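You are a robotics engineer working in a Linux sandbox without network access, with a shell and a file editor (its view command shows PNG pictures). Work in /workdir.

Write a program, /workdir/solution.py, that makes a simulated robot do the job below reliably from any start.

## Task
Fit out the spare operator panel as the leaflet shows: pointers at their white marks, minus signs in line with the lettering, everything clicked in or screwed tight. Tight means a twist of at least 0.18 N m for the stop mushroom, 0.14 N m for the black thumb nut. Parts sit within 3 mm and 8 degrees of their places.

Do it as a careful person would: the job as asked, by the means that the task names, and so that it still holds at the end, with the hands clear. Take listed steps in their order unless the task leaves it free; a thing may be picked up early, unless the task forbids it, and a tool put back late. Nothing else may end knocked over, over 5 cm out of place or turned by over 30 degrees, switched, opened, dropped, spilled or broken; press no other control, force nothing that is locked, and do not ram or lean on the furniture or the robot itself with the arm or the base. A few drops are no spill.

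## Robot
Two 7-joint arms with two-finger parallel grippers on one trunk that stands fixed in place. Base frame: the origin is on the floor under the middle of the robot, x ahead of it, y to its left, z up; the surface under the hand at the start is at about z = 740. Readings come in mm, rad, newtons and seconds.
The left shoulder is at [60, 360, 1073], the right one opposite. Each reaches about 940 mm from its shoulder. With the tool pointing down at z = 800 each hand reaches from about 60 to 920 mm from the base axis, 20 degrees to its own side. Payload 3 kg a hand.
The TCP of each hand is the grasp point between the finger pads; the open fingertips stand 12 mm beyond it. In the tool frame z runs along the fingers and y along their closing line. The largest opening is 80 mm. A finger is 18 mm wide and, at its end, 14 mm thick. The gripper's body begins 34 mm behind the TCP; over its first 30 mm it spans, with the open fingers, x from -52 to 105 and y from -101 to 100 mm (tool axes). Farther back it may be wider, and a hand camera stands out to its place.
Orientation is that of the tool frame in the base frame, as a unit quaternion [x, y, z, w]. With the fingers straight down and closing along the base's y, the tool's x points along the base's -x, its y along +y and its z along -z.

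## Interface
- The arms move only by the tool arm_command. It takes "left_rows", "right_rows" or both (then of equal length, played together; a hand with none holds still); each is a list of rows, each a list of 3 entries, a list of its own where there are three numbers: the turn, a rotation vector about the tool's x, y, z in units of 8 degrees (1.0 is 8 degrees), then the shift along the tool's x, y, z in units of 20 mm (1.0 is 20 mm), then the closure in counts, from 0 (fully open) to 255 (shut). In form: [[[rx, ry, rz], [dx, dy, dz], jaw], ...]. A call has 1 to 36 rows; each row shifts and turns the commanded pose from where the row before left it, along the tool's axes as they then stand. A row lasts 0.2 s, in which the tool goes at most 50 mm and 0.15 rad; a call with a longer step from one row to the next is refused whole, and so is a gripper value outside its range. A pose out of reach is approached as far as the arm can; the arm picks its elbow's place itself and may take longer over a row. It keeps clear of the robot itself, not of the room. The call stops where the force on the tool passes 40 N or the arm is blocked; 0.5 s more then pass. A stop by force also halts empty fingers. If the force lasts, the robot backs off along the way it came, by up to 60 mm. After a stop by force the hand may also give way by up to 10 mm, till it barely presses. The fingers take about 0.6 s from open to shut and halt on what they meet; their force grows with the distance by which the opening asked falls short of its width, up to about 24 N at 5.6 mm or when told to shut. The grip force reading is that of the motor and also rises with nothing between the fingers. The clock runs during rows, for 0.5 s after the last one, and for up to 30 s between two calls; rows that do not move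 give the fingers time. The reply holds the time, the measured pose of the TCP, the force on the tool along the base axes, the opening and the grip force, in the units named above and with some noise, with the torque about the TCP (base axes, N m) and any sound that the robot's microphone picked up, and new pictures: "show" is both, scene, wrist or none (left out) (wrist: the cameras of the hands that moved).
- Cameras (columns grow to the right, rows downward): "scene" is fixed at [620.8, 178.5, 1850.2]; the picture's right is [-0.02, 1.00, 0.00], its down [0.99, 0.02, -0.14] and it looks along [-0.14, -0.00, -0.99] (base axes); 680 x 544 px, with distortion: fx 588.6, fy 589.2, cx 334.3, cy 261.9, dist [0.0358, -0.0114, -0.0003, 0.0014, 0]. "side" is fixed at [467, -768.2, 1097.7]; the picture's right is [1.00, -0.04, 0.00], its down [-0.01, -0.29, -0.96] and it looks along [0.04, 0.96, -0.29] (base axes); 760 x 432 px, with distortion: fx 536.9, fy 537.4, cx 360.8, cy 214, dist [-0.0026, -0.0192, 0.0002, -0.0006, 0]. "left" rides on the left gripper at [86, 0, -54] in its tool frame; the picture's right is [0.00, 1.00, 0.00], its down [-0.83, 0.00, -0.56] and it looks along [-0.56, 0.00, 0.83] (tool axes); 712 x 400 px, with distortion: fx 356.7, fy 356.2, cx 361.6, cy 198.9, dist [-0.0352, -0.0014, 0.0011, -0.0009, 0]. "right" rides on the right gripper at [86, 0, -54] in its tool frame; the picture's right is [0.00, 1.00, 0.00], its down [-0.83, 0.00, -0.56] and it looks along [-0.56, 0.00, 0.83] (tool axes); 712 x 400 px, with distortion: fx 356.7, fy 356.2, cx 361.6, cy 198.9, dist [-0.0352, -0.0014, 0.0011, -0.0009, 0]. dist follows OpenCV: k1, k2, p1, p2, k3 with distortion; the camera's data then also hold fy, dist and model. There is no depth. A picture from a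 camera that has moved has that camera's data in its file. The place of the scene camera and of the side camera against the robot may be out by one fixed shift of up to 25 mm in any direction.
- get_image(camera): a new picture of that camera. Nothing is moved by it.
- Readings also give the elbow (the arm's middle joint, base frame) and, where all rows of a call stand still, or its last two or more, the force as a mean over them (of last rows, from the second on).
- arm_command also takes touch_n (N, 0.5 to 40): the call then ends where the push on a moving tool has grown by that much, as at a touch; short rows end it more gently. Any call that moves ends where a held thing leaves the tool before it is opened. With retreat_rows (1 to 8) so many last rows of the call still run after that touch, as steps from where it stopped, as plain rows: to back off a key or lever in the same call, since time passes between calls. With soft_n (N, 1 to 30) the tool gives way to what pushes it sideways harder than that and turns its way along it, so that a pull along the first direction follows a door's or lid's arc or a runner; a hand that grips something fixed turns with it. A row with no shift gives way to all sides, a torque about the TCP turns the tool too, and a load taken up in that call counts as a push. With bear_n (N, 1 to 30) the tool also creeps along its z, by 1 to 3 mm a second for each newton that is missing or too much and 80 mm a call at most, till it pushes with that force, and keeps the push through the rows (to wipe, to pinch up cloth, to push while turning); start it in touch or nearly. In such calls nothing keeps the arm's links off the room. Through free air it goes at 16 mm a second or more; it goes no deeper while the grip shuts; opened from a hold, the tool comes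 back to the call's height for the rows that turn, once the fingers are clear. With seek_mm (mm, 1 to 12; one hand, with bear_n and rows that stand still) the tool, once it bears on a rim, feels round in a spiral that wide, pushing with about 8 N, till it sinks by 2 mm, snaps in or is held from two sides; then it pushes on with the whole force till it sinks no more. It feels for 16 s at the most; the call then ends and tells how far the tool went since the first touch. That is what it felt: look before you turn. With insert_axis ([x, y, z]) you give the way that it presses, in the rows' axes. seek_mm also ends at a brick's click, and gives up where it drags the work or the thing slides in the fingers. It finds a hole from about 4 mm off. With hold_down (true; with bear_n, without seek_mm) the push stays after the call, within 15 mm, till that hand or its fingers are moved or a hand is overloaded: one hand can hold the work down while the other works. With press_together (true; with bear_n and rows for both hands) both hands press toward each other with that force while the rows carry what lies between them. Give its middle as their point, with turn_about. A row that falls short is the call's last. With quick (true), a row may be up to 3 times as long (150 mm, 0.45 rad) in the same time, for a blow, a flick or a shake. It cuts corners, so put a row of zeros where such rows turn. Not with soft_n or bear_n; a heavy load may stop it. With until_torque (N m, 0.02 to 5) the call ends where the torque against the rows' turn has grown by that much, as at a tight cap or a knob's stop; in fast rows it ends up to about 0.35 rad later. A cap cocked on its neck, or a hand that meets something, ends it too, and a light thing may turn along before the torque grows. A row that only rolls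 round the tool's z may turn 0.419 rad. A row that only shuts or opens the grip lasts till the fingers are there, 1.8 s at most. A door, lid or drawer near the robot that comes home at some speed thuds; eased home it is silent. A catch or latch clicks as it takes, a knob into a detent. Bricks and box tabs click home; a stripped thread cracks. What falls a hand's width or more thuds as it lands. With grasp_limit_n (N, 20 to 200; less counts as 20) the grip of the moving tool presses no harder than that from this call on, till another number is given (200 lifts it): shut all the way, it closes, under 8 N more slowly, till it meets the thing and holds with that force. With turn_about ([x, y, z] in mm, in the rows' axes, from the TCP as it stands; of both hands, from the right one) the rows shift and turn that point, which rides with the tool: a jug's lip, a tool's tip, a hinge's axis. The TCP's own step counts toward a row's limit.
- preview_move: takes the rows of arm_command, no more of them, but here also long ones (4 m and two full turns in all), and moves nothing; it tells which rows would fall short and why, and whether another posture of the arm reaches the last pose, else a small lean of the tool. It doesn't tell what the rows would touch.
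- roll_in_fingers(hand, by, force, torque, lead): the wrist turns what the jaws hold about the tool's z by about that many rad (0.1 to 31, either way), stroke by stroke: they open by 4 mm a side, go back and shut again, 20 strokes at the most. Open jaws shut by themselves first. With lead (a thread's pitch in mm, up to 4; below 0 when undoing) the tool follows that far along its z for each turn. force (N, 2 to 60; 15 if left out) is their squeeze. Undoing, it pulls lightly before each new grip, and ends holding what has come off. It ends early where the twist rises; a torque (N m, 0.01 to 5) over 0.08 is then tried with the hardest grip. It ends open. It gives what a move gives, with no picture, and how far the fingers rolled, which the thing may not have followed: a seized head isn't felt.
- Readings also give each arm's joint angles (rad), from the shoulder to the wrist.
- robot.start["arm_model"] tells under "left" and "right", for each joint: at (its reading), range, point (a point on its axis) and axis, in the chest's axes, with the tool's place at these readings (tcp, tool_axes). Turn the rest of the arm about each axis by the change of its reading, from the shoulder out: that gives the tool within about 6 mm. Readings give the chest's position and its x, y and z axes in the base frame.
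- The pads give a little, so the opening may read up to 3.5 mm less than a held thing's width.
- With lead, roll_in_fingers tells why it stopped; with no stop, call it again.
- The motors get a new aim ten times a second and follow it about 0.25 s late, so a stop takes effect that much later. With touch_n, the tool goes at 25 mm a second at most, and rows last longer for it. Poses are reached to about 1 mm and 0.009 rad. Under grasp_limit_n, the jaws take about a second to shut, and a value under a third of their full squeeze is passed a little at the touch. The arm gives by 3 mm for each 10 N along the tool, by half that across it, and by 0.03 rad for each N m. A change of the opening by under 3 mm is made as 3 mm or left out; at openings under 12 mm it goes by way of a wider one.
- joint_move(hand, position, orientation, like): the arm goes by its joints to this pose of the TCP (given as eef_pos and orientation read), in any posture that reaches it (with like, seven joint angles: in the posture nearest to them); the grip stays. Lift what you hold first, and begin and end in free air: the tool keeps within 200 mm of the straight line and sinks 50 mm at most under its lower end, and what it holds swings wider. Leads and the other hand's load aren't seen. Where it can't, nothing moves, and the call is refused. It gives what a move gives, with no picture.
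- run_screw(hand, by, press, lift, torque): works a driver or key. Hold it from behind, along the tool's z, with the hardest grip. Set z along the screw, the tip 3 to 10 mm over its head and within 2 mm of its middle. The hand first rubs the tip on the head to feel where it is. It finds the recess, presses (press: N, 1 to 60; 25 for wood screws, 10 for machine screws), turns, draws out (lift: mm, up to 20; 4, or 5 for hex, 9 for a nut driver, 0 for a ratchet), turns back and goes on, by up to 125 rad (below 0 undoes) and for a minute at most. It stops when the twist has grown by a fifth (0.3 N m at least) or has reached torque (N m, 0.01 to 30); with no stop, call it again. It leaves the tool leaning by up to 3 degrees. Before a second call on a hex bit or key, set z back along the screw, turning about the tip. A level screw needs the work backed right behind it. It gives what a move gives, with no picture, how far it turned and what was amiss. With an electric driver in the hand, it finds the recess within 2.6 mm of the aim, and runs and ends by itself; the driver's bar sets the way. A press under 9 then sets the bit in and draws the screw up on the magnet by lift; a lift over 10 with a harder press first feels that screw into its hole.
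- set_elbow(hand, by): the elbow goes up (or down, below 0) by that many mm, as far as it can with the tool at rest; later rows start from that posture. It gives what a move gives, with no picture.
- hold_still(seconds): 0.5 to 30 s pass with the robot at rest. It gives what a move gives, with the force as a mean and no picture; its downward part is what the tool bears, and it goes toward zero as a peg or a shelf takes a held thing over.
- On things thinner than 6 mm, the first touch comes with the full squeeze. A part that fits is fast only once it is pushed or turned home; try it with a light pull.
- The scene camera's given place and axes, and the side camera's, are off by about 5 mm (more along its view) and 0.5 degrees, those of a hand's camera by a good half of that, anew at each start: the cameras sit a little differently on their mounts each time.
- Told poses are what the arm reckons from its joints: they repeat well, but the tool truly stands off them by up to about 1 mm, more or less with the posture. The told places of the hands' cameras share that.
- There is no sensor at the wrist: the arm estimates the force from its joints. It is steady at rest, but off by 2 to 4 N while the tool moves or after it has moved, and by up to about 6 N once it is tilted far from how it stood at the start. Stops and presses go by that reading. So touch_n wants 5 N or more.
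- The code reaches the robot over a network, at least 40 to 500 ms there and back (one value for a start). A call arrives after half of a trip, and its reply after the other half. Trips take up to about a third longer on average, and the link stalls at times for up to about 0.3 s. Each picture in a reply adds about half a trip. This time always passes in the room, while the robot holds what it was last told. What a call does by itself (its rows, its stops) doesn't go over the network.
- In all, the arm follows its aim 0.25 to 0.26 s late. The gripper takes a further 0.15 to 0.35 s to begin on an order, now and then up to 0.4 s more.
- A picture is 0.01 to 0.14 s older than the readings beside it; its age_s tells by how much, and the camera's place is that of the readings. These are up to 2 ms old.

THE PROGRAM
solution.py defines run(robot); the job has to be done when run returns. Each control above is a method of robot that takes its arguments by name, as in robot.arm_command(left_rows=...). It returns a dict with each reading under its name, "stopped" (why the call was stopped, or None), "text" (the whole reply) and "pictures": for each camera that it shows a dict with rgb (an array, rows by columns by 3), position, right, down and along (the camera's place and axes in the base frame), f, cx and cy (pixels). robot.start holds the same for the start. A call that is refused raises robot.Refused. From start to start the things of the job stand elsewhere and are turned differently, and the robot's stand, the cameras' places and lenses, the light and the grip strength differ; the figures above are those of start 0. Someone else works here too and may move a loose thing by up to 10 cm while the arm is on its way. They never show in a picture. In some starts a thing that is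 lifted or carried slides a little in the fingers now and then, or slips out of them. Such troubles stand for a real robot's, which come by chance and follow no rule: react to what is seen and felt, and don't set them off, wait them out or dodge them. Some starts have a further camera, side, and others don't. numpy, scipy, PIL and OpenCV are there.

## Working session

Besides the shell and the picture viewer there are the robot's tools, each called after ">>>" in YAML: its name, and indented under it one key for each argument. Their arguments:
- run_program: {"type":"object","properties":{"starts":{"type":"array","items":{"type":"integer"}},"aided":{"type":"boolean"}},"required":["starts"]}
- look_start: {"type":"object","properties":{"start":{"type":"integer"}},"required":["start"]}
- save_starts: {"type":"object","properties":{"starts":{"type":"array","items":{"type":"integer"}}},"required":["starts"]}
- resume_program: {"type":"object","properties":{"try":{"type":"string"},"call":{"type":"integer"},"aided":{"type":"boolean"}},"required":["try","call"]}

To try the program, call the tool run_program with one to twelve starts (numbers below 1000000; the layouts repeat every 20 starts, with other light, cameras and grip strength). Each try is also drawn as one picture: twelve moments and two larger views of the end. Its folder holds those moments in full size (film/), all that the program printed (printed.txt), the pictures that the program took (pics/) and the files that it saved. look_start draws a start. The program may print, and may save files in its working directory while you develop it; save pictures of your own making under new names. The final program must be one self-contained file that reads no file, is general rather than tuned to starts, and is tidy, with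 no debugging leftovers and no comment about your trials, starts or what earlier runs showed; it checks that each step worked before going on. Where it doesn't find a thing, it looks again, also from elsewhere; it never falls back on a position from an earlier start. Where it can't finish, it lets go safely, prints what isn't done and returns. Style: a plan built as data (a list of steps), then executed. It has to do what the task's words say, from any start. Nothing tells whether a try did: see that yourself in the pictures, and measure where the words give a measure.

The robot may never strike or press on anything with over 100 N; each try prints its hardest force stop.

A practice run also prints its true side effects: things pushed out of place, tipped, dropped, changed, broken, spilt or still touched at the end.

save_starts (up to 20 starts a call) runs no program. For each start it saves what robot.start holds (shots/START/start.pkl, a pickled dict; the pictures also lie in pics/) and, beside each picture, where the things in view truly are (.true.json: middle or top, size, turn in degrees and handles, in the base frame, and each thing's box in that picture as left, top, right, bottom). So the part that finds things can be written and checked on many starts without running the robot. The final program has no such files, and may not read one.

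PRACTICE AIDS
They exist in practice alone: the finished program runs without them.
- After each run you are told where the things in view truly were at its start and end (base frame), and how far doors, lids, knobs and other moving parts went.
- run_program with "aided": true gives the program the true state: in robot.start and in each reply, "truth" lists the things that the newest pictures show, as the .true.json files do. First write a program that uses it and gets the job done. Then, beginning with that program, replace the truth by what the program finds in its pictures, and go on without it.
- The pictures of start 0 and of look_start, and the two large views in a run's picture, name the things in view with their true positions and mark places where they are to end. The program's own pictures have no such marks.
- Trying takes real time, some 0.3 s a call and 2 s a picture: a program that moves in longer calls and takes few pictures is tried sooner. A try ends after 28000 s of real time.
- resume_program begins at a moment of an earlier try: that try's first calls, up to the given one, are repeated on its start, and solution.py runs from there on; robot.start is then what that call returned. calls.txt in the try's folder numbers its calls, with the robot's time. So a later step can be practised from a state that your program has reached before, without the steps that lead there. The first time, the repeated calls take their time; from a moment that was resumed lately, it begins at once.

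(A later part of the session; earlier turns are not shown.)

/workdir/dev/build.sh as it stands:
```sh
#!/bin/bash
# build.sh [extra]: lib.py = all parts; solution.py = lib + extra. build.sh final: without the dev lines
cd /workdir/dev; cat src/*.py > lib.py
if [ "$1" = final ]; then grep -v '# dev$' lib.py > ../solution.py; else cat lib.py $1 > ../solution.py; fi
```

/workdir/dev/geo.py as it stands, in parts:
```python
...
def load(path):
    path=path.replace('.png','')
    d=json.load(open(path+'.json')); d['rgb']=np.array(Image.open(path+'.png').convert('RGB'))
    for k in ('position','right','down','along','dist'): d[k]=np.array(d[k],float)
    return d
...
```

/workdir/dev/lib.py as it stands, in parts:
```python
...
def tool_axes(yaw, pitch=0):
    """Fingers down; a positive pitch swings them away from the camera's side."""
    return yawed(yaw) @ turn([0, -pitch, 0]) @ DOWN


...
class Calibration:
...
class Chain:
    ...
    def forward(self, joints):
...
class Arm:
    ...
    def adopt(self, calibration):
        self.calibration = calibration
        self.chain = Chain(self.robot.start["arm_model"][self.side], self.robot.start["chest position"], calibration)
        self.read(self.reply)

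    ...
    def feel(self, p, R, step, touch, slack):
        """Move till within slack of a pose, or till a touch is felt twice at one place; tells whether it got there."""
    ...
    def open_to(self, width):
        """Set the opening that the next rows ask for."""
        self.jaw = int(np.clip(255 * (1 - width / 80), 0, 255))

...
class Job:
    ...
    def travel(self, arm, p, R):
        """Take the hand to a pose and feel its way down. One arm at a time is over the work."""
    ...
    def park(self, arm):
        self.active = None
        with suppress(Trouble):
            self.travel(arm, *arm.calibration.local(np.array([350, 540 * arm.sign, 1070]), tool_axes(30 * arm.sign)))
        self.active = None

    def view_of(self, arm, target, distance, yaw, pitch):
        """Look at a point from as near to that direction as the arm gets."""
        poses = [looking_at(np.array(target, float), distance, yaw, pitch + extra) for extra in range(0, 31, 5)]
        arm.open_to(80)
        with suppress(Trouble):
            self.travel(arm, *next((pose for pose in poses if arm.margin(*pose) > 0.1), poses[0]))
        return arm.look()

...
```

View /workdir/runs/026_start215/film.png

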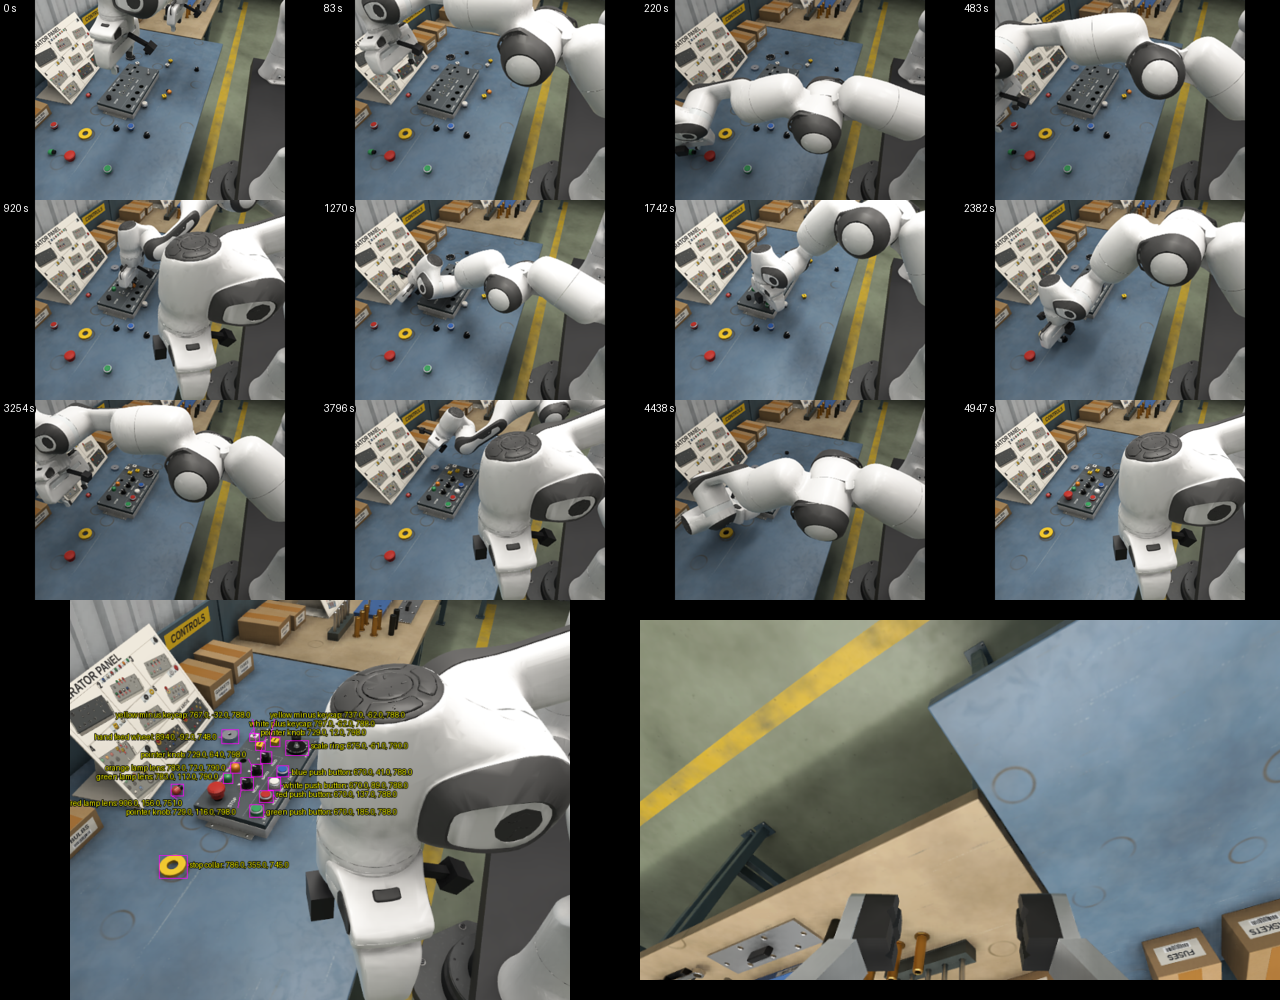

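```bash
cd /workdir/runs; grep -H calibrated 02[2-6]*/log.txt | sed 's/log.txt://' | awk '{printf "%s\n",$0}' | paste - - | cut -c1-170
```

```text
022_start1/calibrated left [629.7  -0.4 786. ] -0.01 0.09 6	022_start1/calibrated right [629.8   1.4 784.9] -0.20 0.11 6
022_start10/calibrated left [629.8   1.1 786. ] 0.03 0.11 6	022_start10/calibrated right [630.   -0.7 784.7] 0.16 0.06 6
022_start11/calibrated left [580.6   1.5 786.9] 0.04 0.19 6	022_start11/calibrated right [579.5  -0.4 785. ] 0.05 0.14 6
022_start14/calibrated left [579.4  51.7 786.3] 0.13 0.20 6	022_start14/calibrated right [581.8  49.  784.6] 0.03 0.10 6
022_start5/calibrated left [ 578.4 -100.7  786.6] -0.04 0.15 6	022_start5/calibrated right [ 580.6 -100.5  784.9] 0.00 0.06 6
022_start7/calibrated left [578.5  49.8 785.9] 0.00 0.09 6	022_start7/calibrated right [580.7  51.3 785.1] 0.11 0.09 6
023_start2/calibrated left [624.7  48.2 785.8] -0.13 0.16 6	023_start2/calibrated right [625.3  50.9 785.5] -0.13 0.14 6
023_start3/calibrated left [622.8  50.1 784.8] -0.00 0.12 6	023_start3/calibrated right [626.3  49.5 784.7] -0.06 0.12 6
023_start4/calibrated left [576.2 -49.4 786.1] 0.04 0.07 6	023_start4/calibrated right [574.1 -49.9 786. ] -0.02 0.12 6
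023_start6/calibrated left [624.9 -51.1 785.4] 0.12 0.09 6	023_start6/calibrated right [625.  -48.  783.8] 0.14 0.09 6
023_start8/calibrated left [575.4   1.1 786. ] 0.00 0.11 6	023_start8/calibrated right [574.7  -1.6 784.2] -0.09 0.08 6
023_start9/calibrated left [574.5   0.9 786.3] 0.01 0.18 6	023_start9/calibrated right [574.7  -1.  785.3] -0.01 0.07 6
024_start100/calibrated left [575.3 100.7 786. ] -0.20 0.18 6	024_start100/calibrated right [573.7  99.2 784.4] 0.28 0.10 6
024_start102/calibrated left [625.5  48.8 785.9] 0.07 0.11 6	024_start102/calibrated right [624.8  50.9 784.8] 0.04 0.09 6
024_start103/calibrated left [623.3  49.3 785.2] 0.08 0.15 6	024_start103/calibrated right [625.7  51.1 784.6] -0.04 0.12 6
024_start104/calibrated left [574.8 -51.  786.9] -0.02 0.15 6	024_start104/calibrated right [575.5 -48.6 784.8] 0.07 0.14 6
024_start106/calibrated left [623.8 -50.  786.4] 0.04 0.08 6	024_start106/calibrated right [626.  -49.9 784.4] -0.02 0.15 6
024_start108/calibrated left [574.5  -0.3 784.5] -0.11 0.16 6	024_start108/calibrated right [573.9   1.  784.2] 0.14 0.14 6
024_start109/calibrated left [576.   -0.1 785.7] 0.07 0.09 6	024_start109/calibrated right [574.7  -0.4 785.8] -0.05 0.07 6
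024_start112/calibrated left [575.  -99.9 787.8] 0.23 0.26 6	024_start112/calibrated right [576.2 -98.9 784.4] -0.06 0.09 6
024_start113/calibrated left [624.3  -1.4 786.8] 0.08 0.14 6	024_start113/calibrated right [626.7   1.  785. ] -0.02 0.23 6
024_start116/calibrated left [574.6 -50.3 786.1] 0.10 0.08 6	024_start116/calibrated right [574.8 -48.  784.4] 0.22 0.13 6
024_start117/calibrated left [626.  -51.  785.9] 0.03 0.18 6	024_start117/calibrated right [623.9 -48.1 785.5] 0.11 0.13 6
024_start118/calibrated left [625.9  50.8 785.9] 0.02 0.07 6	024_start118/calibrated right [623.2  49.6 784.8] -0.04 0.08 6
026_start201/calibrated left [626.1   1.1 786.9] -0.01 0.07 6	026_start201/calibrated right [623.4  -0.4 785.2] 0.07 0.08 6
026_start205/calibrated left [575.1 -98.3 785.7] -0.04 0.09 6	026_start205/calibrated right [ 575.5 -101.8  784. ] 0.06 0.12 6
026_start207/calibrated left [573.6  51.  784.4] 0.05 0.18 6	026_start207/calibrated right [575.   48.9 784.1] 0.02 0.13 6
026_start210/calibrated left [625.    1.2 785.8] 0.01 0.08 6	026_start210/calibrated right [624.9  -1.2 784.8] 0.11 0.15 6
026_start215/calibrated left [724.3  50.1 780.6] 0.18 0.15 6	026_start215/calibrated right [725.3  52.  783.9] -0.07 0.13 6
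026_start219/calibrated left [624.4   0.5 785.9] 0.07 0.13 6	026_start219/calibrated right [626.4   0.7 784.7] -0.04 0.08 6
```

```bash
cd /workdir/runs; for d in 02[2-6]*; do echo -n "$d met: $(grep -c 'met something' $d/log.txt) stops: $(grep -c 'STOPPED.*40 N' $d/log.txt)  "; grep "^   grip" $d/log.txt | python3 -c "
import sys,re,numpy as np
a=[[float(x) for x in re.findall(r'-?\d+\.?\d*',l)] for l in sys.stdin]
a=np.array(a); print(len(a), 'dz', np.round(np.percentile(a[:,2],[10,50,90,100]),1), 'fz', np.round(np.percentile(a[:,7],[10,50,90,100]),1))"; done
```

```text
022_start1 met: 3 stops: 3  24 dz [-0.4  0.2  0.6  1.1] fz [-1.8  1.4  3.3  4.7]
022_start10 met: 0 stops: 1  24 dz [-0.4  0.   0.5  0.6] fz [1.  1.6 3.4 6. ]
022_start11 met: 0 stops: 0  33 dz [-0.5  0.   0.6  0.9] fz [-0.3  0.6  1.8  2.3]
022_start14 met: 0 stops: 1  24 dz [-0.6 -0.   0.6  0.8] fz [0.1 1.2 2.1 2.5]
022_start5 met: 0 stops: 0  23 dz [-0.7  0.   0.4  0.9] fz [-1.2 -0.2  0.4  2.2]
022_start7 met: 0 stops: 0  25 dz [-0.6  0.   0.4  0.7] fz [-0.4  0.5  2.6  3.2]
023_start2 met: 0 stops: 0  17 dz [-0.2  0.1  0.6  0.9] fz [-0.6  0.7  1.6  2. ]
023_start3 met: 0 stops: 0  19 dz [-0.3  0.1  0.8  1. ] fz [-0.   1.1  2.8  3.1]
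023_start4 met: 0 stops: 0  18 dz [-0.4  0.   0.4  0.9] fz [0.  0.8 1.5 1.8]
023_start6 met: 0 stops: 1  15 dz [-0.5  0.1  0.8  1. ] fz [0.1 1.5 2.2 4.1]
023_start8 met: 0 stops: 0  17 dz [-0.4  0.2  0.5  0.8] fz [-0.6 -0.1  0.9  1.7]
023_start9 met: 0 stops: 0  18 dz [-0.4  0.1  0.6  0.9] fz [-0.2  0.4  0.9  1.5]
024_start100 met: 0 stops: 2  25 dz [-0.3  0.1  0.7  0.9] fz [0.3 1.3 2.6 3.1]
024_start102 met: 0 stops: 0  25 dz [-0.5  0.   0.4  0.8] fz [-1.1  0.5  1.5  2.1]
024_start103 met: 0 stops: 0  24 dz [-0.5  0.   0.5  0.7] fz [0.3 1.1 1.6 2.3]
024_start104 met: 0 stops: 0  23 dz [-0.4  0.   0.4  0.6] fz [-1.1  0.   1.2  2.1]
024_start106 met: 0 stops: 0  26 dz [-0.3  0.2  0.8  0.9] fz [-1.   0.   1.1  1.3]
024_start108 met: 0 stops: 1  25 dz [-0.6 -0.1  0.7  1.4] fz [-0.2  0.7  2.2  5. ]
024_start109 met: 0 stops: 0  25 dz [-0.6 -0.2  0.5  0.7] fz [-0.   1.7  3.   4.5]
024_start112 met: 0 stops: 0  24 dz [-0.5 -0.   0.6  1.1] fz [-2.3  0.   2.   2.9]
024_start113 met: 0 stops: 0  22 dz [-0.3  0.2  0.7  0.9] fz [-1.   0.6  1.6  2.2]
024_start116 met: 0 stops: 0  24 dz [-0.3 -0.   0.4  1.2] fz [0.6 2.4 4.4 4.9]
024_start117 met: 0 stops: 0  25 dz [-0.3  0.2  0.7  0.9] fz [-0.2  0.6  2.   2.1]
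024_start118 met: 0 stops: 0  24 dz [-0.7  0.   0.3  0.7] fz [-3.1 -0.4  1.2  2.1]
026_start201 met: 0 stops: 0  49 dz [-0.4  0.2  0.6  0.9] fz [-0.5  1.1  2.5  4. ]
026_start205 met: 0 stops: 4  37 dz [-0.7 -0.1  0.4  0.7] fz [-1.4 -0.2  1.1  1.4]
026_start207 met: 0 stops: 1  53 dz [-0.5  0.1  0.5  0.8] fz [-0.8  0.2  1.9  3.4]
026_start210 met: 0 stops: 0  34 dz [-0.4  0.   0.6  0.7] fz [-0.1  1.4  2.3  4. ]
026_start215 met: 36 stops: 5  40 dz [-0.3  0.3  1.4  2.6] fz [-0.6  0.2  3.1  4.7]
026_start219 met: 0 stops: 0  38 dz [-0.6  0.1  0.5  1. ] fz [-1.   0.4  1.9  3.9]
```

```bash
cd /workdir/runs/026_start215; sed -n 707,800p log.txt | cut -c1-220
```

```text
STEP hand wheel (-50, -112) attempt 0 t 3297.5
  move right [ 169.7 -144.5  -37.8] cost 17.8 yaw -165 pitch -30 w 46 doubt 2.0 -> [-225. -100.  -46.] pitch 30
   reposed [ 114.7 -158.9   80.1] [ 0.1  1.   0.3  1.4 -0.5  0.4 -2.8] [ 0.3  0.9 -0.   1.4 -0.1  0.3 -3. ]
   sight [ 170.4 -142.5  -37.8] tilt 0 agreement 1.98 match 0.98 n 5 | true-est [-1.4  0.5 -0.2] dyaw 100.0 tilt 0
  move right [ 170.4 -142.5  -37.8] cost 23.7 yaw -180 pitch -35 w 46 doubt 2.1 -> [-225. -100.  -46.] pitch 35
   agree [-0.3 -0.2  0. ] turn 0.0 share 0.71 match 0.55 | true-est [-1.1  0.8 -0.2] dyaw 100.0 tilt 0
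   STOPPED: stopped in row 3 (right hand): the arm was blocked (forearm on something outside); the commanded pose is now the measured one [ 171.6 -142.1   -8.3] [-3.  -1.6 -0.6]
TROUBLE the fingers met something on their way to the hand wheel
   reposed [  76.7 -172.9  172.9] [ 0.6  1.  -0.5  0.9  0.5  1.3 -0.2] [ 0.3  0.9  0.   1.  -0.   1.3  0. ]
STEP hand wheel (-50, -112) attempt 1 t 3352.2
    right hand out of reach, approached as far as the arm can: row 4 (row 4: the arm is stretched; short by 4.0 mm and 0.035 rad) [ 0.3  1.2 -0.   0.4  0.   1.5  0.2]
    right hand out of reach, approached as far as the arm can: row 1 (row 1: the arm is stretched; short by 9.0 mm and 0.0 rad) [ 0.3  1.1 -0.   0.5 -0.   1.5  0.2]
    right hand out of reach, approached as far as the arm can: row 1 (row 1: the arm is stretched; short by 9.0 mm and 0.0 rad) [ 0.3  1.2 -0.   0.5  0.   1.6  0.2]
    right hand out of reach, approached as far as the arm can: row 1 (row 1: the arm is stretched; short by 17.0 mm and 0.0 rad) [ 0.3  1.1 -0.   0.5  0.   1.6  0.2]
   REFUSED [140.5 -98.8 240.9] [ 0.3  1.1 -0.   0.5  0.   1.6  0.2] (array([ 0.4,  1.2, -0. ,  0.6, -0. ,  1.9,  1.4]), -1.0)
   REFUSED [ 171.8 -195.4  240.9] [ 0.4  0.7 -0.1  1.2 -0.2  0.9 -0.5] (array([ 0.2,  1.3,  0. ,  0.6,  0. ,  1.9, -1.4]), -1.0)
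   examine ['0 z-38 1.48 1.00', '90 z-24 1.01 0.60', '1 z-41 1.71 1.04', '91 z-26 1.17 0.60'] [ 169.6 -142.9  -37.8] | true-est [-0.6  0.9 -0.2] dyaw 100.0 tilt 0
  move right [ 171.3 -142.   -41.1] cost 24.4 yaw -178 pitch -35 w 46 doubt 1.4 -> [-224.9 -100.1  -45.5] pitch 35
   reposed [  99.2 -144.3   79.9] [ 0.2  0.9  0.1  1.4 -0.9  0.3 -2.2] [ 0.4  0.9 -0.1  1.5 -0.4  0.2 -2.5]
   sight [ 171.  -141.9  -41.1] tilt 1 agreement 1.85 match 0.99 n 5 | true-est [-2.  -0.1  3.1] dyaw 95.1 tilt 0
   no way [ 171.  -141.9  -41.1] 1.3536057930596106 0.9871004638385527
TROUBLE there is no way to take the hand wheel
STEP hand wheel (-50, -112) attempt 2 t 3386.1
   survey right 100 250 hand wheel
   reposed [  34.1 -250.2  266.9] [ 0.4  0.9 -0.5  0.7  0.4  1.8  0.1] [0.2 0.9 0.  0.7 0.  1.8 0.2]
   examine ['90 z22 0.11 1.00', '0 z8 -0.21 -6.06', '91 z21 -0.17 1.03', '6 z22 -0.29 -7.56'] [ -88.2 -131.3   22.3] | true-est [257.2 -10.7 -60.3] dyaw -167.2 tilt 0
   survey right 100 250 hand wheel
   examine ['90 z22 -0.26 0.46', '0 z8 -0.50 -216.75', '90 z30 0.45 0.28', '12 z9 -0.40 -215.91'] [-76.6  -0.7  22.3] | true-est [ 245.6 -141.3  -60.3] dyaw 179.3 tilt 0
   survey right 100 250 hand wheel
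   survey right -160 250 hand wheel
   survey right -130 60 hand wheel
   survey right 60 430 hand wheel
   survey left 100 250 hand wheel
   examine ['90 z22 -0.16 1.00', '0 z8 -0.37 -5.83', '88 z34 0.49 0.78', '3 z9 -0.32 -5.67'] [-84.8  40.6  22.3] | true-est [ 253.8 -182.6  -60.3] dyaw -177.8 tilt 0
   survey left 100 250 hand wheel
   examine ['90 z22 -0.74 -0.60', '0 z8 -0.55 -413.67', '85 z21 -0.72 -0.81', '12 z17 -0.59 -422.67'] [ 22.8 131.3  22.3] | true-est [ 146.2 -273.3  -60.3] dyaw -149.0 tilt 0
   survey left 100 250 hand wheel
   examine ['90 z22 -0.35 1.00', '0 z8 -0.48 -74.44', '82 z28 -0.06 -0.44', '6 z25 -0.52 -84.01'] [-87.6 161.6  22.3] | true-est [ 256.6 -303.6  -60.3] dyaw -179.0 tilt 0
   survey left 100 250 hand wheel
   survey left -160 250 hand wheel
   survey left -130 60 hand wheel
   survey left 60 430 hand wheel
   survey right 100 250 hand wheel
   reposed [-27.   -1.5 115.5] [ 0.9  0.8 -0.5  1.5  0.3  0.9  1.2] [ 0.4  0.7  0.1  1.5 -0.1  0.9  1.5]
   examine ['90 z22 0.02 1.00', '0 z8 -0.26 -16.76', '89 z22 -0.04 0.92', '9 z22 -0.41 -22.24'] [-23.5   6.6  22.3] | true-est [ 192.5 -148.6  -60.3] dyaw -169.9 tilt 0
   survey left 100 250 hand wheel
   survey left -160 250 hand wheel
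   survey left -130 60 hand wheel
   survey left 60 430 hand wheel
   survey right 100 250 hand wheel
   survey right -160 250 hand wheel
   survey right -130 60 hand wheel
   survey right 60 430 hand wheel
   survey right 0 60 hand wheel
   survey right 110 40 hand wheel
    right hand out of reach, approached as far as the arm can: row 9 (row 9: the arm is stretched; short by 4.0 mm and 0.017 rad) [ 0.5  1.1  0.2  0.4 -0.1  1.9  0.9]
   REFUSED [ 37.7  85.3 238.9] [ 0.5  1.1  0.2  0.4 -0.1  1.9  0.9] (array([ 0.6,  1.2, -0. ,  0.6,  0. ,  1.9,  1.7]), -1.0)
   survey right -90 200 hand wheel
   survey right 120 260 hand wheel
    right hand out of reach, approached as far as the arm can: row 19 (row 19: the arm is stretched; short by 5.0 mm and 0.052 rad) [0.2 1.  0.  0.5 0.1 1.7 1.2]
   REFUSED [ 120.  -167.   259.7] [0.2 1.  0.  0.5 0.1 1.7 1.2] (array([0.2, 1.1, 0.1, 0.6, 0.1, 1.6, 1.8]), -1.0)
   survey right -200 430 hand wheel
   survey right 130 500 hand wheel
   survey left 0 60 hand wheel
   survey left 110 40 hand wheel
    left hand out of reach, approached as far as the arm can: row 8 (row 8: the arm is stretched; short by 11.0 mm and 0.052 rad) [ 0.4  1.1  0.2  0.5 -0.1  1.7  1.4]
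   REFUSED [ 37.7 -85.3 238.9] [ 0.4  1.1  0.2  0.5 -0.1  1.7  1.4] (array([ 0.5,  1.1,  0. ,  0.6, -0. ,  1.6,  1.6]), -1.0)
   survey left -90 200 hand wheel
   reposed [-90.2 293.4 260. ] [-0.3  0.1  0.4  2.  -0.3  1.1 -1.4] [ 0.   0.1  0.   2.  -0.2  1.  -1.4]
   survey left 120 260 hand wheel
    left hand out of reach, approached as far as the arm can: row 1 (row 1: the arm is stretched; short by 5.0 mm and 0.017 rad) [ 0.   1.1  0.4  0.5 -0.2  1.6  1.8]
   survey left -200 430 hand wheel
   survey left 130 500 hand wheel
   survey left 100 250 hand wheel
    right hand out of reach, approached as far as the arm can: row 23 (row 23: the arm is stretched; short by 23.0 mm and 0.017 rad) [ 0.3  1.2  0.1  0.4 -0.2  1.9  1.2]
    right hand out of reach, approached as far as the arm can: row 1 (row 1: the arm is stretched; short by 9.0 mm and 0.0 rad) [ 0.3  1.2 -0.1  0.5 -0.   1.9  1.2]
    right hand out of reach, approached as far as the arm can: row 2 (row 2: the arm is stretched; short by 25.0 mm and 0.0 rad) [ 0.3  1.2 -0.1  0.4 -0.   2.   1.2]
    right hand out of reach, approached as far as the arm can: row 1 (row 1: the arm is stretched; short by 13.0 mm and 0.0 rad) [ 0.3  1.2 -0.1  0.4 -0.   2.   1.2]
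   REFUSED [138.4 -98.5 240.9] [ 0.3  1.2 -0.1  0.4 -0.   2.   1.2] (array([ 0.4,  1.2, -0. ,  0.6, -0. ,  1.9,  1.4]), -1.0)
    right hand out of reach, approached as far as the arm can: row 2 (row 2: the arm is stretched; short by 4.0 mm and 0.052 rad) [ 0.3  1.3  0.1  0.5 -0.1  1.3 -0. ]
    right hand out of reach, approached as far as the arm can: row 1 (row 1: the arm is stretched; short by 25.0 mm and 0.0 rad) [ 0.3  1.3  0.1  0.4 -0.1  1.4 -0. ]
    right hand out of reach, approached as far as the arm can: row 2 (row 2: the arm is stretched; short by 25.0 mm and 0.0 rad) [ 0.3  1.2  0.   0.5 -0.   1.4 -0. ]
   REFUSED [ 169.8 -195.1  240.9] [ 0.3  1.2  0.   0.5 -0.   1.4 -0. ] (array([ 0.2,  1.2,  0. ,  0.6,  0. ,  1.9, -1.4]), -1.0)
   examine ['0 z-38 1.66 1.00', '90 z-24 1.10 0.71'] [ 169.8 -142.3  -37.8] | true-est [-0.8  0.3 -0.2] dyaw 100.0 tilt 0
  move right [ 169.8 -142.3  -37.8] cost 26.9 yaw -165 pitch -35 w 46 doubt 2.1 -> [-250.  -25.  -46.] pitch 35
   reposed [ 136.3 -151.5   79.4] [ 0.   1.1  0.4  1.2 -0.8  0.3 -2.6] [ 0.3  1.  -0.   1.3 -0.1  0.2 -3. ]
   sight [ 170.5 -142.5  -37.8] tilt 0 agreement 1.95 match 0.98 n 5 | true-est [-1.5  0.5 -0.2] dyaw 100.0 tilt 0
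  move right [ 170.5 -142.5  -37.8] cost 24.7 yaw -180 pitch -35 w 46 doubt 2.1 -> [-225. -100.  -46.] pitch 35
   agree [-0.3 -0.1  0. ] turn 0.0 share 0.71 match 0.56 | true-est [-1.2  0.5 -0.2] dyaw 100.0 tilt 0
   STOPPED: stopped in row 2 (right hand): the arm was blocked (forearm on something outside); the commanded pose is now the measured one [ 170.8 -142.2   -8.7] [-0.9 -1.5 -0.8]
TROUBLE the fingers met something on their way to the hand wheel
   reposed [  76.2 -173.3  172.5] [ 0.6  1.  -0.5  1.   0.5  1.3 -0.2] [ 0.3  0.9  0.   1.  -0.   1.3  0. ]
STEP hand wheel (-50, -112) attempt 3 t 3680.2
    right hand out of reach, approached as far as the arm can: row 5 (row 5: the arm is stretched; short by 5.0 mm and 0.035 rad) [ 0.3  1.2 -0.   0.5 -0.   1.6  0.2]
```

```bash
cd /workdir/runs/026_start215; sed -n 173,232p log.txt | cut -c1-220; sed -n 482,500p log.txt | cut -c1-200; grep -h "press \[" ../02[2-6]*/log.txt | head -40
```

```text
STEP red lens (58, -18) attempt 0 t 1068.1
  move left [179.6 105.3 -34.8] cost 13.0 yaw -195 pitch -30 w 29 doubt 0.0 -> [-240.1   90.1  -33.9] pitch 30
   reposed [118.9 121.8  80.5] [-0.1  0.9  0.4  1.4 -0.7  0.3 -2.8] [ 0.2  0.9  0.   1.5 -0.   0.3 -3.2]
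   sight [183.6 104.7 -34.8] tilt 94 agreement 1.61 match 0.89 n 17 | true-est [-2.6  1.3 -0.2] dyaw 10.6 tilt 94
  move left [183.6 104.7 -34.8] cost 13.0 yaw -193 pitch -30 w 29 doubt 0.0 -> [-239.7   90.5  -33.9] pitch 30
   agree [0.  0.5 0. ] turn -2.6 share 0.68 match 0.96 | true-est [-3.2  1.  -0.2] dyaw 13.2 tilt 94
TROUBLE the fingers met something on their way to the red lens
   reposed [ 87.4 128.8 173.2] [ 0.5  0.9 -0.5  1.   0.4  1.3 -0.1] [ 0.2  0.9  0.   1.  -0.   1.2  0. ]
STEP red lens (58, -18) attempt 1 t 1107.9
    left hand out of reach, approached as far as the arm can: row 5 (row 5: the arm is stretched; short by 14.0 mm and 0.14 rad) [ 0.2  1.2  0.1  0.5 -0.1  1.4 -0.6]
   REFUSED [180.1 157.7  93.9] [ 0.2  1.2  0.1  0.5 -0.1  1.4 -0.6] (array([ 0.1,  1.2,  0. ,  0.6,  0. ,  1.4, -1.4]), -1.0)
    left hand out of reach, approached as far as the arm can: row 3 (row 3: the arm is stretched; short by 4.0 mm and 0.052 rad) [ 0.2  1.3  0.   0.4 -0.   1.3  0.1]
    left hand out of reach, approached as far as the arm can: row 1 (row 1: the arm is stretched; short by 17.0 mm and 0.0 rad) [ 0.2  1.2  0.   0.4 -0.   1.4  0.1]
    left hand out of reach, approached as far as the arm can: row 2 (row 2: the arm is stretched; short by 25.0 mm and 0.0 rad) [ 0.2  1.2  0.   0.4 -0.   1.5  0.1]
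   REFUSED [154.4  59.4 243.9] [ 0.2  1.2  0.   0.4 -0.   1.5  0.1] (array([ 0.3,  1.4, -0. ,  0.6, -0. ,  1.9,  1.3]), -1.0)
   examine ['94 z-35 1.50 1.00', '0 z-32 1.11 0.81', '180 z-32 0.68 0.37', '92 z-37 1.52 1.03', '31 z-39 1.60 0.87', '152 z-35 0.89 0.36'] [180.7 104.7 -34.8] | true-est [ 0.3  1.3 -0.2] dyaw 11.1 tilt 94
  move left [180.7 104.7 -34.8] cost 15.2 yaw -193 pitch -30 w 29 doubt 0.0 -> [-295.9  -88.4  -33.9] pitch 30
   reposed [119.7 118.8  80.1] [-0.1  0.9  0.4  1.4 -0.7  0.4 -2.7] [ 0.2  0.9  0.   1.5 -0.   0.3 -3.1]
   sight [183.4 104.4 -34.8] tilt 94 agreement 1.56 match 0.88 n 17 | true-est [-2.4  1.6 -0.2] dyaw 10.8 tilt 94
  move left [183.4 104.4 -34.8] cost 15.0 yaw -193 pitch -30 w 29 doubt 0.0 -> [-295.9  -88.3  -33.9] pitch 30
   agree [-0.1  0.8  0. ] turn -2.7 share 0.62 match 0.96 | true-est [-3.   0.9 -0.2] dyaw 13.5 tilt 94
TROUBLE the fingers met something on their way to the red lens
   reposed [ 87.2 128.8 173.2] [ 0.5  0.9 -0.5  1.   0.4  1.3 -0.2] [ 0.2  0.9  0.   1.  -0.   1.2  0. ]
STEP red lens (58, -18) attempt 2 t 1165.6
    left hand out of reach, approached as far as the arm can: row 5 (row 5: the arm is stretched; short by 8.0 mm and 0.087 rad) [ 0.2  1.2  0.1  0.4 -0.   1.5 -0.4]
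    left hand out of reach, approached as far as the arm can: row 1 (row 1: the arm is stretched; short by 9.0 mm and 0.0 rad) [ 0.2  1.2  0.1  0.4 -0.   1.5 -0.4]
    left hand out of reach, approached as far as the arm can: row 2 (row 2: the arm is stretched; short by 25.0 mm and 0.0 rad) [ 0.2  1.2  0.1  0.5 -0.   1.6 -0.4]
    left hand out of reach, approached as far as the arm can: row 1 (row 1: the arm is stretched; short by 17.0 mm and 0.0 rad) [ 0.2  1.1  0.   0.6 -0.   1.5 -0.4]
   REFUSED [180.4 158.  243.9] [ 0.2  1.1  0.   0.6 -0.   1.5 -0.4] (array([ 0.2,  1.4,  0. ,  0.6,  0. ,  1.9, -1.4]), -1.0)
    left hand out of reach, approached as far as the arm can: row 3 (row 3: the arm is stretched; short by 4.0 mm and 0.052 rad) [ 0.2  1.4 -0.   0.3  0.   1.4  0.1]
    left hand out of reach, approached as far as the arm can: row 1 (row 1: the arm is stretched; short by 17.0 mm and 0.0 rad) [ 0.2  1.3 -0.   0.4  0.   1.4  0.1]
    left hand out of reach, approached as far as the arm can: row 2 (row 2: the arm is stretched; short by 25.0 mm and 0.0 rad) [ 0.2  1.2 -0.   0.5  0.   1.4  0.1]
   REFUSED [154.7  59.8 243.9] [ 0.2  1.2 -0.   0.5  0.   1.4  0.1] (array([ 0.3,  1.4, -0. ,  0.6, -0. ,  1.9,  1.3]), -1.0)
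   examine ['94 z-35 1.61 1.00', '0 z-32 1.13 0.84', '180 z-32 0.69 0.38'] [180.8 104.6 -34.8] | true-est [ 0.2  1.4 -0.2] dyaw 9.7 tilt 94
  move left [180.8 104.6 -34.8] cost 17.2 yaw -192 pitch -30 w 29 doubt 0.0 -> [-295.6  -13.3  -33.9] pitch 30
   reposed [119.6 117.4  79.7] [-0.1  0.9  0.4  1.4 -0.7  0.4 -2.6] [ 0.2  0.9 -0.   1.5 -0.   0.3 -3.1]
   sight [183.7 104.7 -34.8] tilt 94 agreement 1.56 match 0.88 n 17 | true-est [-2.7  1.3 -0.2] dyaw 11.0 tilt 94
  move left [183.7 104.7 -34.8] cost 17.5 yaw -193 pitch -30 w 29 doubt 0.0 -> [-295.9  -13.4  -33.9] pitch 30
   agree [-0.3  0.5  0. ] turn -1.9 share 0.66 match 0.96 | true-est [-2.8  0.8 -0.2] dyaw 12.9 tilt 94
   STOPPED: stopped in row 8 (left hand): the force on the tool passed its limit at 40 N (the readings are from after the stop); the commanded [183.2 104.7 -26. ] [ 0.4  0.8 -0.3]
TROUBLE the fingers met something on their way to the red lens
   reposed [ 87.3 128.9 173. ] [ 0.5  0.9 -0.5  1.   0.4  1.2 -0.2] [ 0.2  0.9  0.   1.  -0.   1.2  0. ]
STEP red lens (58, -18) attempt 3 t 1224.0
    left hand out of reach, approached as far as the arm can: row 5 (row 5: the arm is stretched; short by 5.0 mm and 0.052 rad) [ 0.2  1.2  0.   0.4 -0.   1.6 -0.3]
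    left hand out of reach, approached as far as the arm can: row 1 (row 1: the arm is stretched; short by 13.0 mm and 0.0 rad) [ 0.2  1.2  0.   0.4 -0.   1.6 -0.3]
    left hand out of reach, approached as far as the arm can: row 1 (row 1: the arm is stretched; short by 10.0 mm and 0.0 rad) [ 0.2  1.2  0.   0.5 -0.   1.6 -0.3]
    left hand out of reach, approached as far as the arm can: row 1 (row 1: the arm is stretched; short by 13.0 mm and 0.0 rad) [ 0.2  1.2  0.   0.4 -0.   1.6 -0.3]
   REFUSED [180.3 158.  243.9] [ 0.2  1.2  0.   0.4 -0.   1.6 -0.3] (array([ 0.2,  1.4,  0. ,  0.6,  0. ,  1.9, -1.4]), -1.0)
   REFUSED [154.7  59.7 243.9] [0.2 0.7 0.  1.2 0.2 1.  0.5] (array([ 0.3,  1.4, -0. ,  0.6, -0. ,  1.9,  1.3]), -1.0)
   examine ['94 z-35 1.57 1.00', '0 z-32 1.09 0.82', '180 z-32 0.73 0.37'] [180.7 104.1 -34.8] | true-est [ 0.3  1.9 -0.2] dyaw 9.0 tilt 94
  move left [180.7 104.1 -34.8] cost 17.7 yaw -176 pitch -40 w 29 doubt 3.0 -> [-295.5  -13.2  -33.9] pitch 40
   reposed [180.9 103.8  79.9] [ 0.1  1.1  0.2  1.1 -0.9  0.4 -2.2] [ 0.3  1.1 -0.2  1.1 -0.3  0.3 -2.5]
   sight [184.2 105.7 -34.8] tilt 94 agreement 1.54 match 0.91 n 17 | true-est [-3.2  0.3 -0.2] dyaw 10.4 tilt 94
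  move left [184.2 105.7 -34.8] cost 15.7 yaw -177 pitch -40 w 29 doubt 1.5 -> [-295.8  -13.3  -33.9] pitch 40
   agree [-0.4  0.7  0. ] turn -2.8 share 0.66 match 0.97 | true-est [-3.5 -0.2 -0.2] dyaw 13.2 tilt 94
   STOPPED: stopped in row 8 (left hand): the arm was blocked (forearm on something outside); the commanded pose is now the measured one [184.9 105.1 -21.1] [1.4 1.8 2.1]
   STOPPED: stopped in row 2 (left hand): the arm was blocked (forearm on something outside); the commanded pose is now the measured one [185.3 104.9 -21.4] [1.1 1.2 1.2]
TROUBLE the fingers met something on their way to the red lens
STEP red lens (58, -18) attempt 4 t 1282.1
    left hand out of reach, approached as far as the arm can: row 5 (row 5: the arm is stretched; short by 3.0 mm and 0.035 rad) [ 0.3  1.2 -0.3  0.4  0.3  1.6 -0.3]
STEP knob (4, 14) attempt 0 t 2272.8
   reposed [-79.1 307.9  92.2] [ 0.6  0.4 -0.6  2.1  0.4  0.6 -0.3] [ 0.1  0.4 -0.1  2.2  0.   0.5 -0. ]
   examine ['0 z-36 1.41 1.00', '105 z-34 1.05 0.55', '180 z-36 0.80 0.45', '2 z-35 1.54 1.00', '100 z-33 1.11 0.52', '170 z-41 1.04 0.62'] [-24.2 307.4 -36.4] | true-est [-0.8  0.6 -0.6] dyaw 0.2 til
  move left [-24.2 307.4 -36.4] cost 1.9 yaw 82 pitch -0 w 20 doubt 0.0 -> [ 4.  14.   2.4] pitch 0
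   sight [-24.7 307.7 -36.4] tilt 0 agreement 1.77 match 0.80 n 12 | true-est [-0.3  0.3 -0.6] dyaw -0.1 tilt 0
  move left [-24.7 307.7 -36.4] cost 1.8 yaw 82 pitch -0 w 20 doubt 0.0 -> [ 4.  14.   2.4] pitch 0
   agree [0.6 0.2 0. ] turn -0.2 share 0.91 match 0.85 | true-est [-0.9  0.1 -0.6] dyaw 0.0 tilt 0
   grip [-0.3 -0.1 -0.3] w 26.3 of 20.0 [1.  0.  0.1] 33.3
TROUBLE the knob wasn't gripped as meant
STEP knob (4, 14) attempt 1 t 2310.9
   examine ['0 z-36 1.28 1.00', '105 z-34 1.02 0.57', '180 z-36 0.83 0.47', '2 z-35 1.48 1.01', '100 z-32 1.05 0.52', '168 z-41 1.06 0.63'] [-25.4 307.7 -36.5] | true-est [-0.6  0.3 -0.5] dyaw 0.6 til
  move left [-25.4 307.7 -36.5] cost 1.9 yaw 7 pitch -0 w 20 doubt 0.0 -> [ 4.  14.   2.4] pitch 0
   sight [-24.8 307.1 -36.5] tilt 0 agreement 1.81 match 0.85 n 12 | true-est [-1.2  0.9 -0.5] dyaw 0.8 tilt 0
  move left [-24.8 307.1 -36.5] cost 1.6 yaw -8 pitch -0 w 20 doubt 0.0 -> [ 4.  14.   2.4] pitch 0
   agree [0.1 0.4 0. ] turn 0.7 share 0.86 match 0.90 | true-est [-1.3  0.5 -0.5] dyaw 0.1 tilt 0
   grip [-0.  -0.  -0.2] w 26.3 of 20.0 [-1.   2.3  0.2] 33.3
TROUBLE the knob wasn't gripped as meant
STEP knob (4, 14) attempt 2 t 2348.0
   examine ['0 z-36 1.40 1.00', '105 z-34 1.04 0.56', '180 z-36 0.79 0.48', '1 z-35 1.43 1.00', '101 z-33 1.08 0.53', '168 z-41 1.07 0.64'] [-25.2 305.9 -36.5] | true-est [-0.8  1.1 -0.5] dyaw 0.5 til
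   press [ 0.2 -0.7  2.2] [-10.9  -4.5  24.1] True
   press [-0.4 -0.2  1.8] [-8.3 -0.8 22.5] True
   press [0.1 1.2 1.7] [-8.2  0.8 22.9] True
   press [ 0.3 -0.1  1.7] [-7.  -3.2 22.9] True
   press [0.7 1.5 2.8] [-7.8 -5.6 19.6] True
   press [-0.   0.   0.9] [-8.8  2.4 24.4] True
   press [0.9 0.2 2.7] [-9.5 -4.3 26.1] True
   press [0.8 0.  2.7] [-10.1  -3.2  23.6] True
   press [-0.   0.1  2.8] [-12.   -3.6  21.7] True
   press [ 0.4 -0.6  2.7] [-11.5  -5.   25.8] True
   press [0.2 1.  2.1] [-8.  -1.4 21. ] True
   press [ 0.1 -0.   2.4] [-7.2 -5.4 26.2] True
   press [0.8 0.4 1.6] [-10.    5.2  25.9] True
   press [ 0.3 -0.8  1.7] [-8.1  7.4 24.5] True
   press [0.8 0.9 2.5] [-7.7 -3.9 24.7] True
   press [ 0.4 -0.2  2.4] [-10.2  -5.7  25.6] True
   press [ 1.  -1.   9.1] [-13.6   5.   37.4] False
   press [ 6.2 -1.   8.6] [-2.7 -0.8  4.7] False
   press [ 1.2 -0.8  5.1] [-13.    5.6  26.8] True
   press [ 1.5 -0.6  5.6] [-12.6   7.   27.2] True
   press [ 0.4 -0.2  5. ] [-9.9  5.5 28.9] True
   press [ 0.5 -0.4  5.3] [-11.6   7.5  27.1] True
   press [ 0.4 -0.1  3.4] [-14.7  -6.   23.6] True
   press [0.9 1.1 3.2] [-12.8  -5.2  23.3] True
```

```bash
cd /workdir/dev; cat > x_block.py <<'EOF'


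def run(robot):
    job = Job(robot)
    arm = job.arms[1]
    job.park(job.arms[0]); job.park(arm)
    arm.adopt(Calibration(np.zeros(6), np.array([725.3, 52, 784.8])))
    job.room.front[:] = 400
    R = tool_axes(-180, -35)
    arm.open_to(55)
    job.travel(arm, np.array([136, -151.5, 80]), R)
    job.travel(arm, np.array([170.5, -142.5, 15]), R)
    print(arm.joints, arm.p)
    arm.feel(np.array([170.5, -142.5, -24]), R, 4, 9, 2.5)
    print(arm.reply["text"])
    for c in ("scene", "side", "left", "right"):
        try: robot.get_image(camera=c)
        except Exception as e: print(c, e)
    p, R, axes, points = arm.chain.forward(arm.joints)
    print(points, axes, p)
    left = job.arms[0]
    left.adopt(arm.calibration)
    job.active = None
    job.view_of(left, (130, -130, 30), 420, -80, 25)
EOF
./build.sh x_block.py; python3 -c "
import pickle,numpy as np
np.set_printoptions(suppress=True,precision=3)
s=pickle.load(open('/workdir/shots/15/start.pkl','rb'))
m=s['arm_model']['right']
for k in m: print(k, np.array(m[k]))"
```

```text
at [ 0.135 -0.219  0.119  2.464  0.033  0.896  0.231]
range [[-2.862  2.862]
 [-1.728  1.728]
 [-2.862  2.862]
 [ 0.105  3.037]
 [-2.862  2.862]
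 [-0.576  3.124]
 [-3.648  2.077]]
point [[  60.  -360.     0. ]
 [  60.  -360.     0. ]
 [  -8.  -369.3  308.5]
 [  69.9 -348.8  326.2]
 [ 411.2 -265.7  150.6]
 [ 411.2 -265.7  150.6]
 [ 496.9 -245.6   43.6]]
axis [[ 0.     0.     1.   ]
 [-0.135  0.991  0.   ]
 [-0.215 -0.029  0.976]
 [-0.249  0.968 -0.026]
 [ 0.76   0.179 -0.625]
 [-0.229  0.973 -0.   ]
 [-0.    -0.    -1.   ]]
slides [False False False False False False False]
tcp [ 496.9 -245.6  -56.4]
tool_axes [[-1.  0.  0.]
 [ 0.  1. -0.]
 [-0. -0. -1.]]
```

>>> run_program:
  starts: [215]
  aided: true

```text
start 215: the program ran to its end; ended at 26 s after 15 calls; force stops 0; side effects: none; picture: runs/027_start215/film.png
truly, at the start (base frame, mm): stop collar middle [787.0, 360.0, 745.0], turned 81.0 degrees; scale ring middle [863.0, -231.0, 744.0], turned 173.0 degrees; hand feed wheel middle [894.0, -92.0, 748.0], turned 100.0 degrees; green lamp lens middle [854.0, 482.0, 751.0], turned -66.0 degrees; orange lamp lens middle [542.0, -9.0, 751.0], turned 76.0 degrees; red lamp lens middle [906.0, 156.0, 751.0], turned -2.0 degrees; green push button middle [613.0, 474.0, 753.0], turned -59.0 degrees; red push button middle [929.0, 376.0, 753.0], turned -117.0 degrees; white push button middle [619.0, 122.0, 753.0], turned 113.0 degrees; blue push button middle [620.0, 268.0, 753.0], turned -102.0 degrees; pointer knob middle [680.0, 289.0, 749.0], turned 165.0 degrees; pointer knob middle [544.0, 277.0, 749.0], turned 152.0 degrees; pointer knob middle [456.0, -248.0, 749.0], turned -130.0 degrees; white plus keycap middle [791.0, -174.0, 750.0], turned -40.0 degrees; yellow minus keycap middle [619.0, -267.0, 750.0], turned 144.0 degrees; yellow minus keycap middle [552.0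, 35.0, 750.0], turned 128.0 degrees
truly, at the end (base frame, mm): stop collar middle [787.0, 360.0, 745.0], turned 81.0 degrees; scale ring middle [863.0, -231.0, 744.0], turned 173.0 degrees; hand feed wheel middle [894.0, -92.0, 748.0], turned 100.0 degrees; green lamp lens middle [854.0, 482.0, 751.0], turned -66.0 degrees; orange lamp lens middle [542.0, -9.0, 751.0], turned 76.0 degrees; red lamp lens middle [906.0, 156.0, 751.0], turned -2.0 degrees; green push button middle [613.0, 474.0, 753.0], turned -59.0 degrees; red push button middle [929.0, 376.0, 753.0], turned -117.0 degrees; white push button middle [619.0, 122.0, 753.0], turned 113.0 degrees; blue push button middle [620.0, 268.0, 753.0], turned -102.0 degrees; pointer knob middle [680.0, 289.0, 749.0], turned 165.0 degrees; pointer knob middle [544.0, 277.0, 749.0], turned 152.0 degrees; pointer knob middle [456.0, -248.0, 749.0], turned -130.0 degrees; white plus keycap middle [791.0, -174.0, 750.0], turned -40.0 degrees; yellow minus keycap middle [619.0, -267.0, 750.0], turned 144.0 degrees; yellow minus keycap middle [552.0, 35.0, 750.0], turned 128.0 degrees
[ 0.4  1.3 -0.1  0.8 -0.3  0.4 -2.5] [ 170.7 -142.1   15.7]
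time: 21.7
left_eef_pos: [351.1, 539.8, 1070.4]
left_orientation: [-0.259, 0.966, -0.001, 0.001]
left_contact_force: [0.1, 2.1, 0.3]
left_torque: [-0.23, -0.08, 0.08]
left_width: 79.9
left_finger_force: 0.0
left_joint angles: [-0.309, -0.67, -0.225, 2.683, -0.154, 1.119, 0.103]
left_elbow: [-72.9, 337.2, 1370.9]
right_eef_pos: [899.4, -90.7, 773.8]
right_orientation: [0.952, -0.001, 0.307, -0.006]
right_contact_force: [0.1, 1.4, 0.0]
right_torque: [-0.11, 0.0, -0.17]
right_width: 55.1
right_finger_force: 0.1
right_joint angles: [0.347, 1.457, -0.075, 0.658, -0.291, 0.45, -2.55]
right_elbow: [365.9, -255.9, 1027.2]
right joints allow a turn about the tool's z of: [4.887, -1.222]
the right forearm leant on something, up to 23 N
chest position: [-0.2, -0.1, 1073.1]
chest axes: [[1.0, 0.0, 0.0001], [0.0, 1.0, 0.0001], [-0.0001, -0.0001, 1.0]]
stops so far: 3
stopped in row 3 (right hand): the arm was blocked (forearm on something outside); the commanded pose is now the measured one
[[-665.4 -412.   288.3]
 [-665.4 -412.   288.3]
 [-370.2 -305.3  324.2]
 [-359.3 -307.9  242.4]
 [  -5.9 -193.7  114.6]
 [  -5.9 -193.7  114.6]
 [ 116.  -144.2   71.3]] [[ 0.   0.   1. ]
 [-0.3  0.9  0. ]
 [ 0.9  0.3  0.1]
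 [-0.3  0.9 -0.1]
 [ 0.8  0.2 -0.5]
 [-0.5  0.8 -0.3]
 [ 0.6  0.  -0.8]] [ 174.5 -143.3   -9.8]
```

```bash
cd /workdir/runs/027_start215; ls pics; python3 -c "
from PIL import Image
import glob
fs=sorted(glob.glob('pics/*.png')); print(fs)
ims=[Image.open(f).convert('RGB') for f in fs[-5:]]
W=Image.new('RGB',(1500,1400),'white')
x=y=0
for i,im in enumerate(ims):
    W.paste(im,((i%2)*750,[0,550,990][i//2]))
W.save('/tmp/m.png')"
```

```text
000_left.json
000_left.png
000_right.json
000_right.png
000_scene.json
000_scene.png
000_side.json
000_side.png
013_scene.json
013_scene.png
014_side.json
014_side.png
015_left.json
015_left.png
016_right.json
016_right.png
018_left.json
018_left.png
['pics/000_left.png', 'pics/000_right.png', 'pics/000_scene.png', 'pics/000_side.png', 'pics/013_scene.png', 'pics/014_side.png', 'pics/015_left.png', 'pics/016_right.png', 'pics/018_left.png']
```

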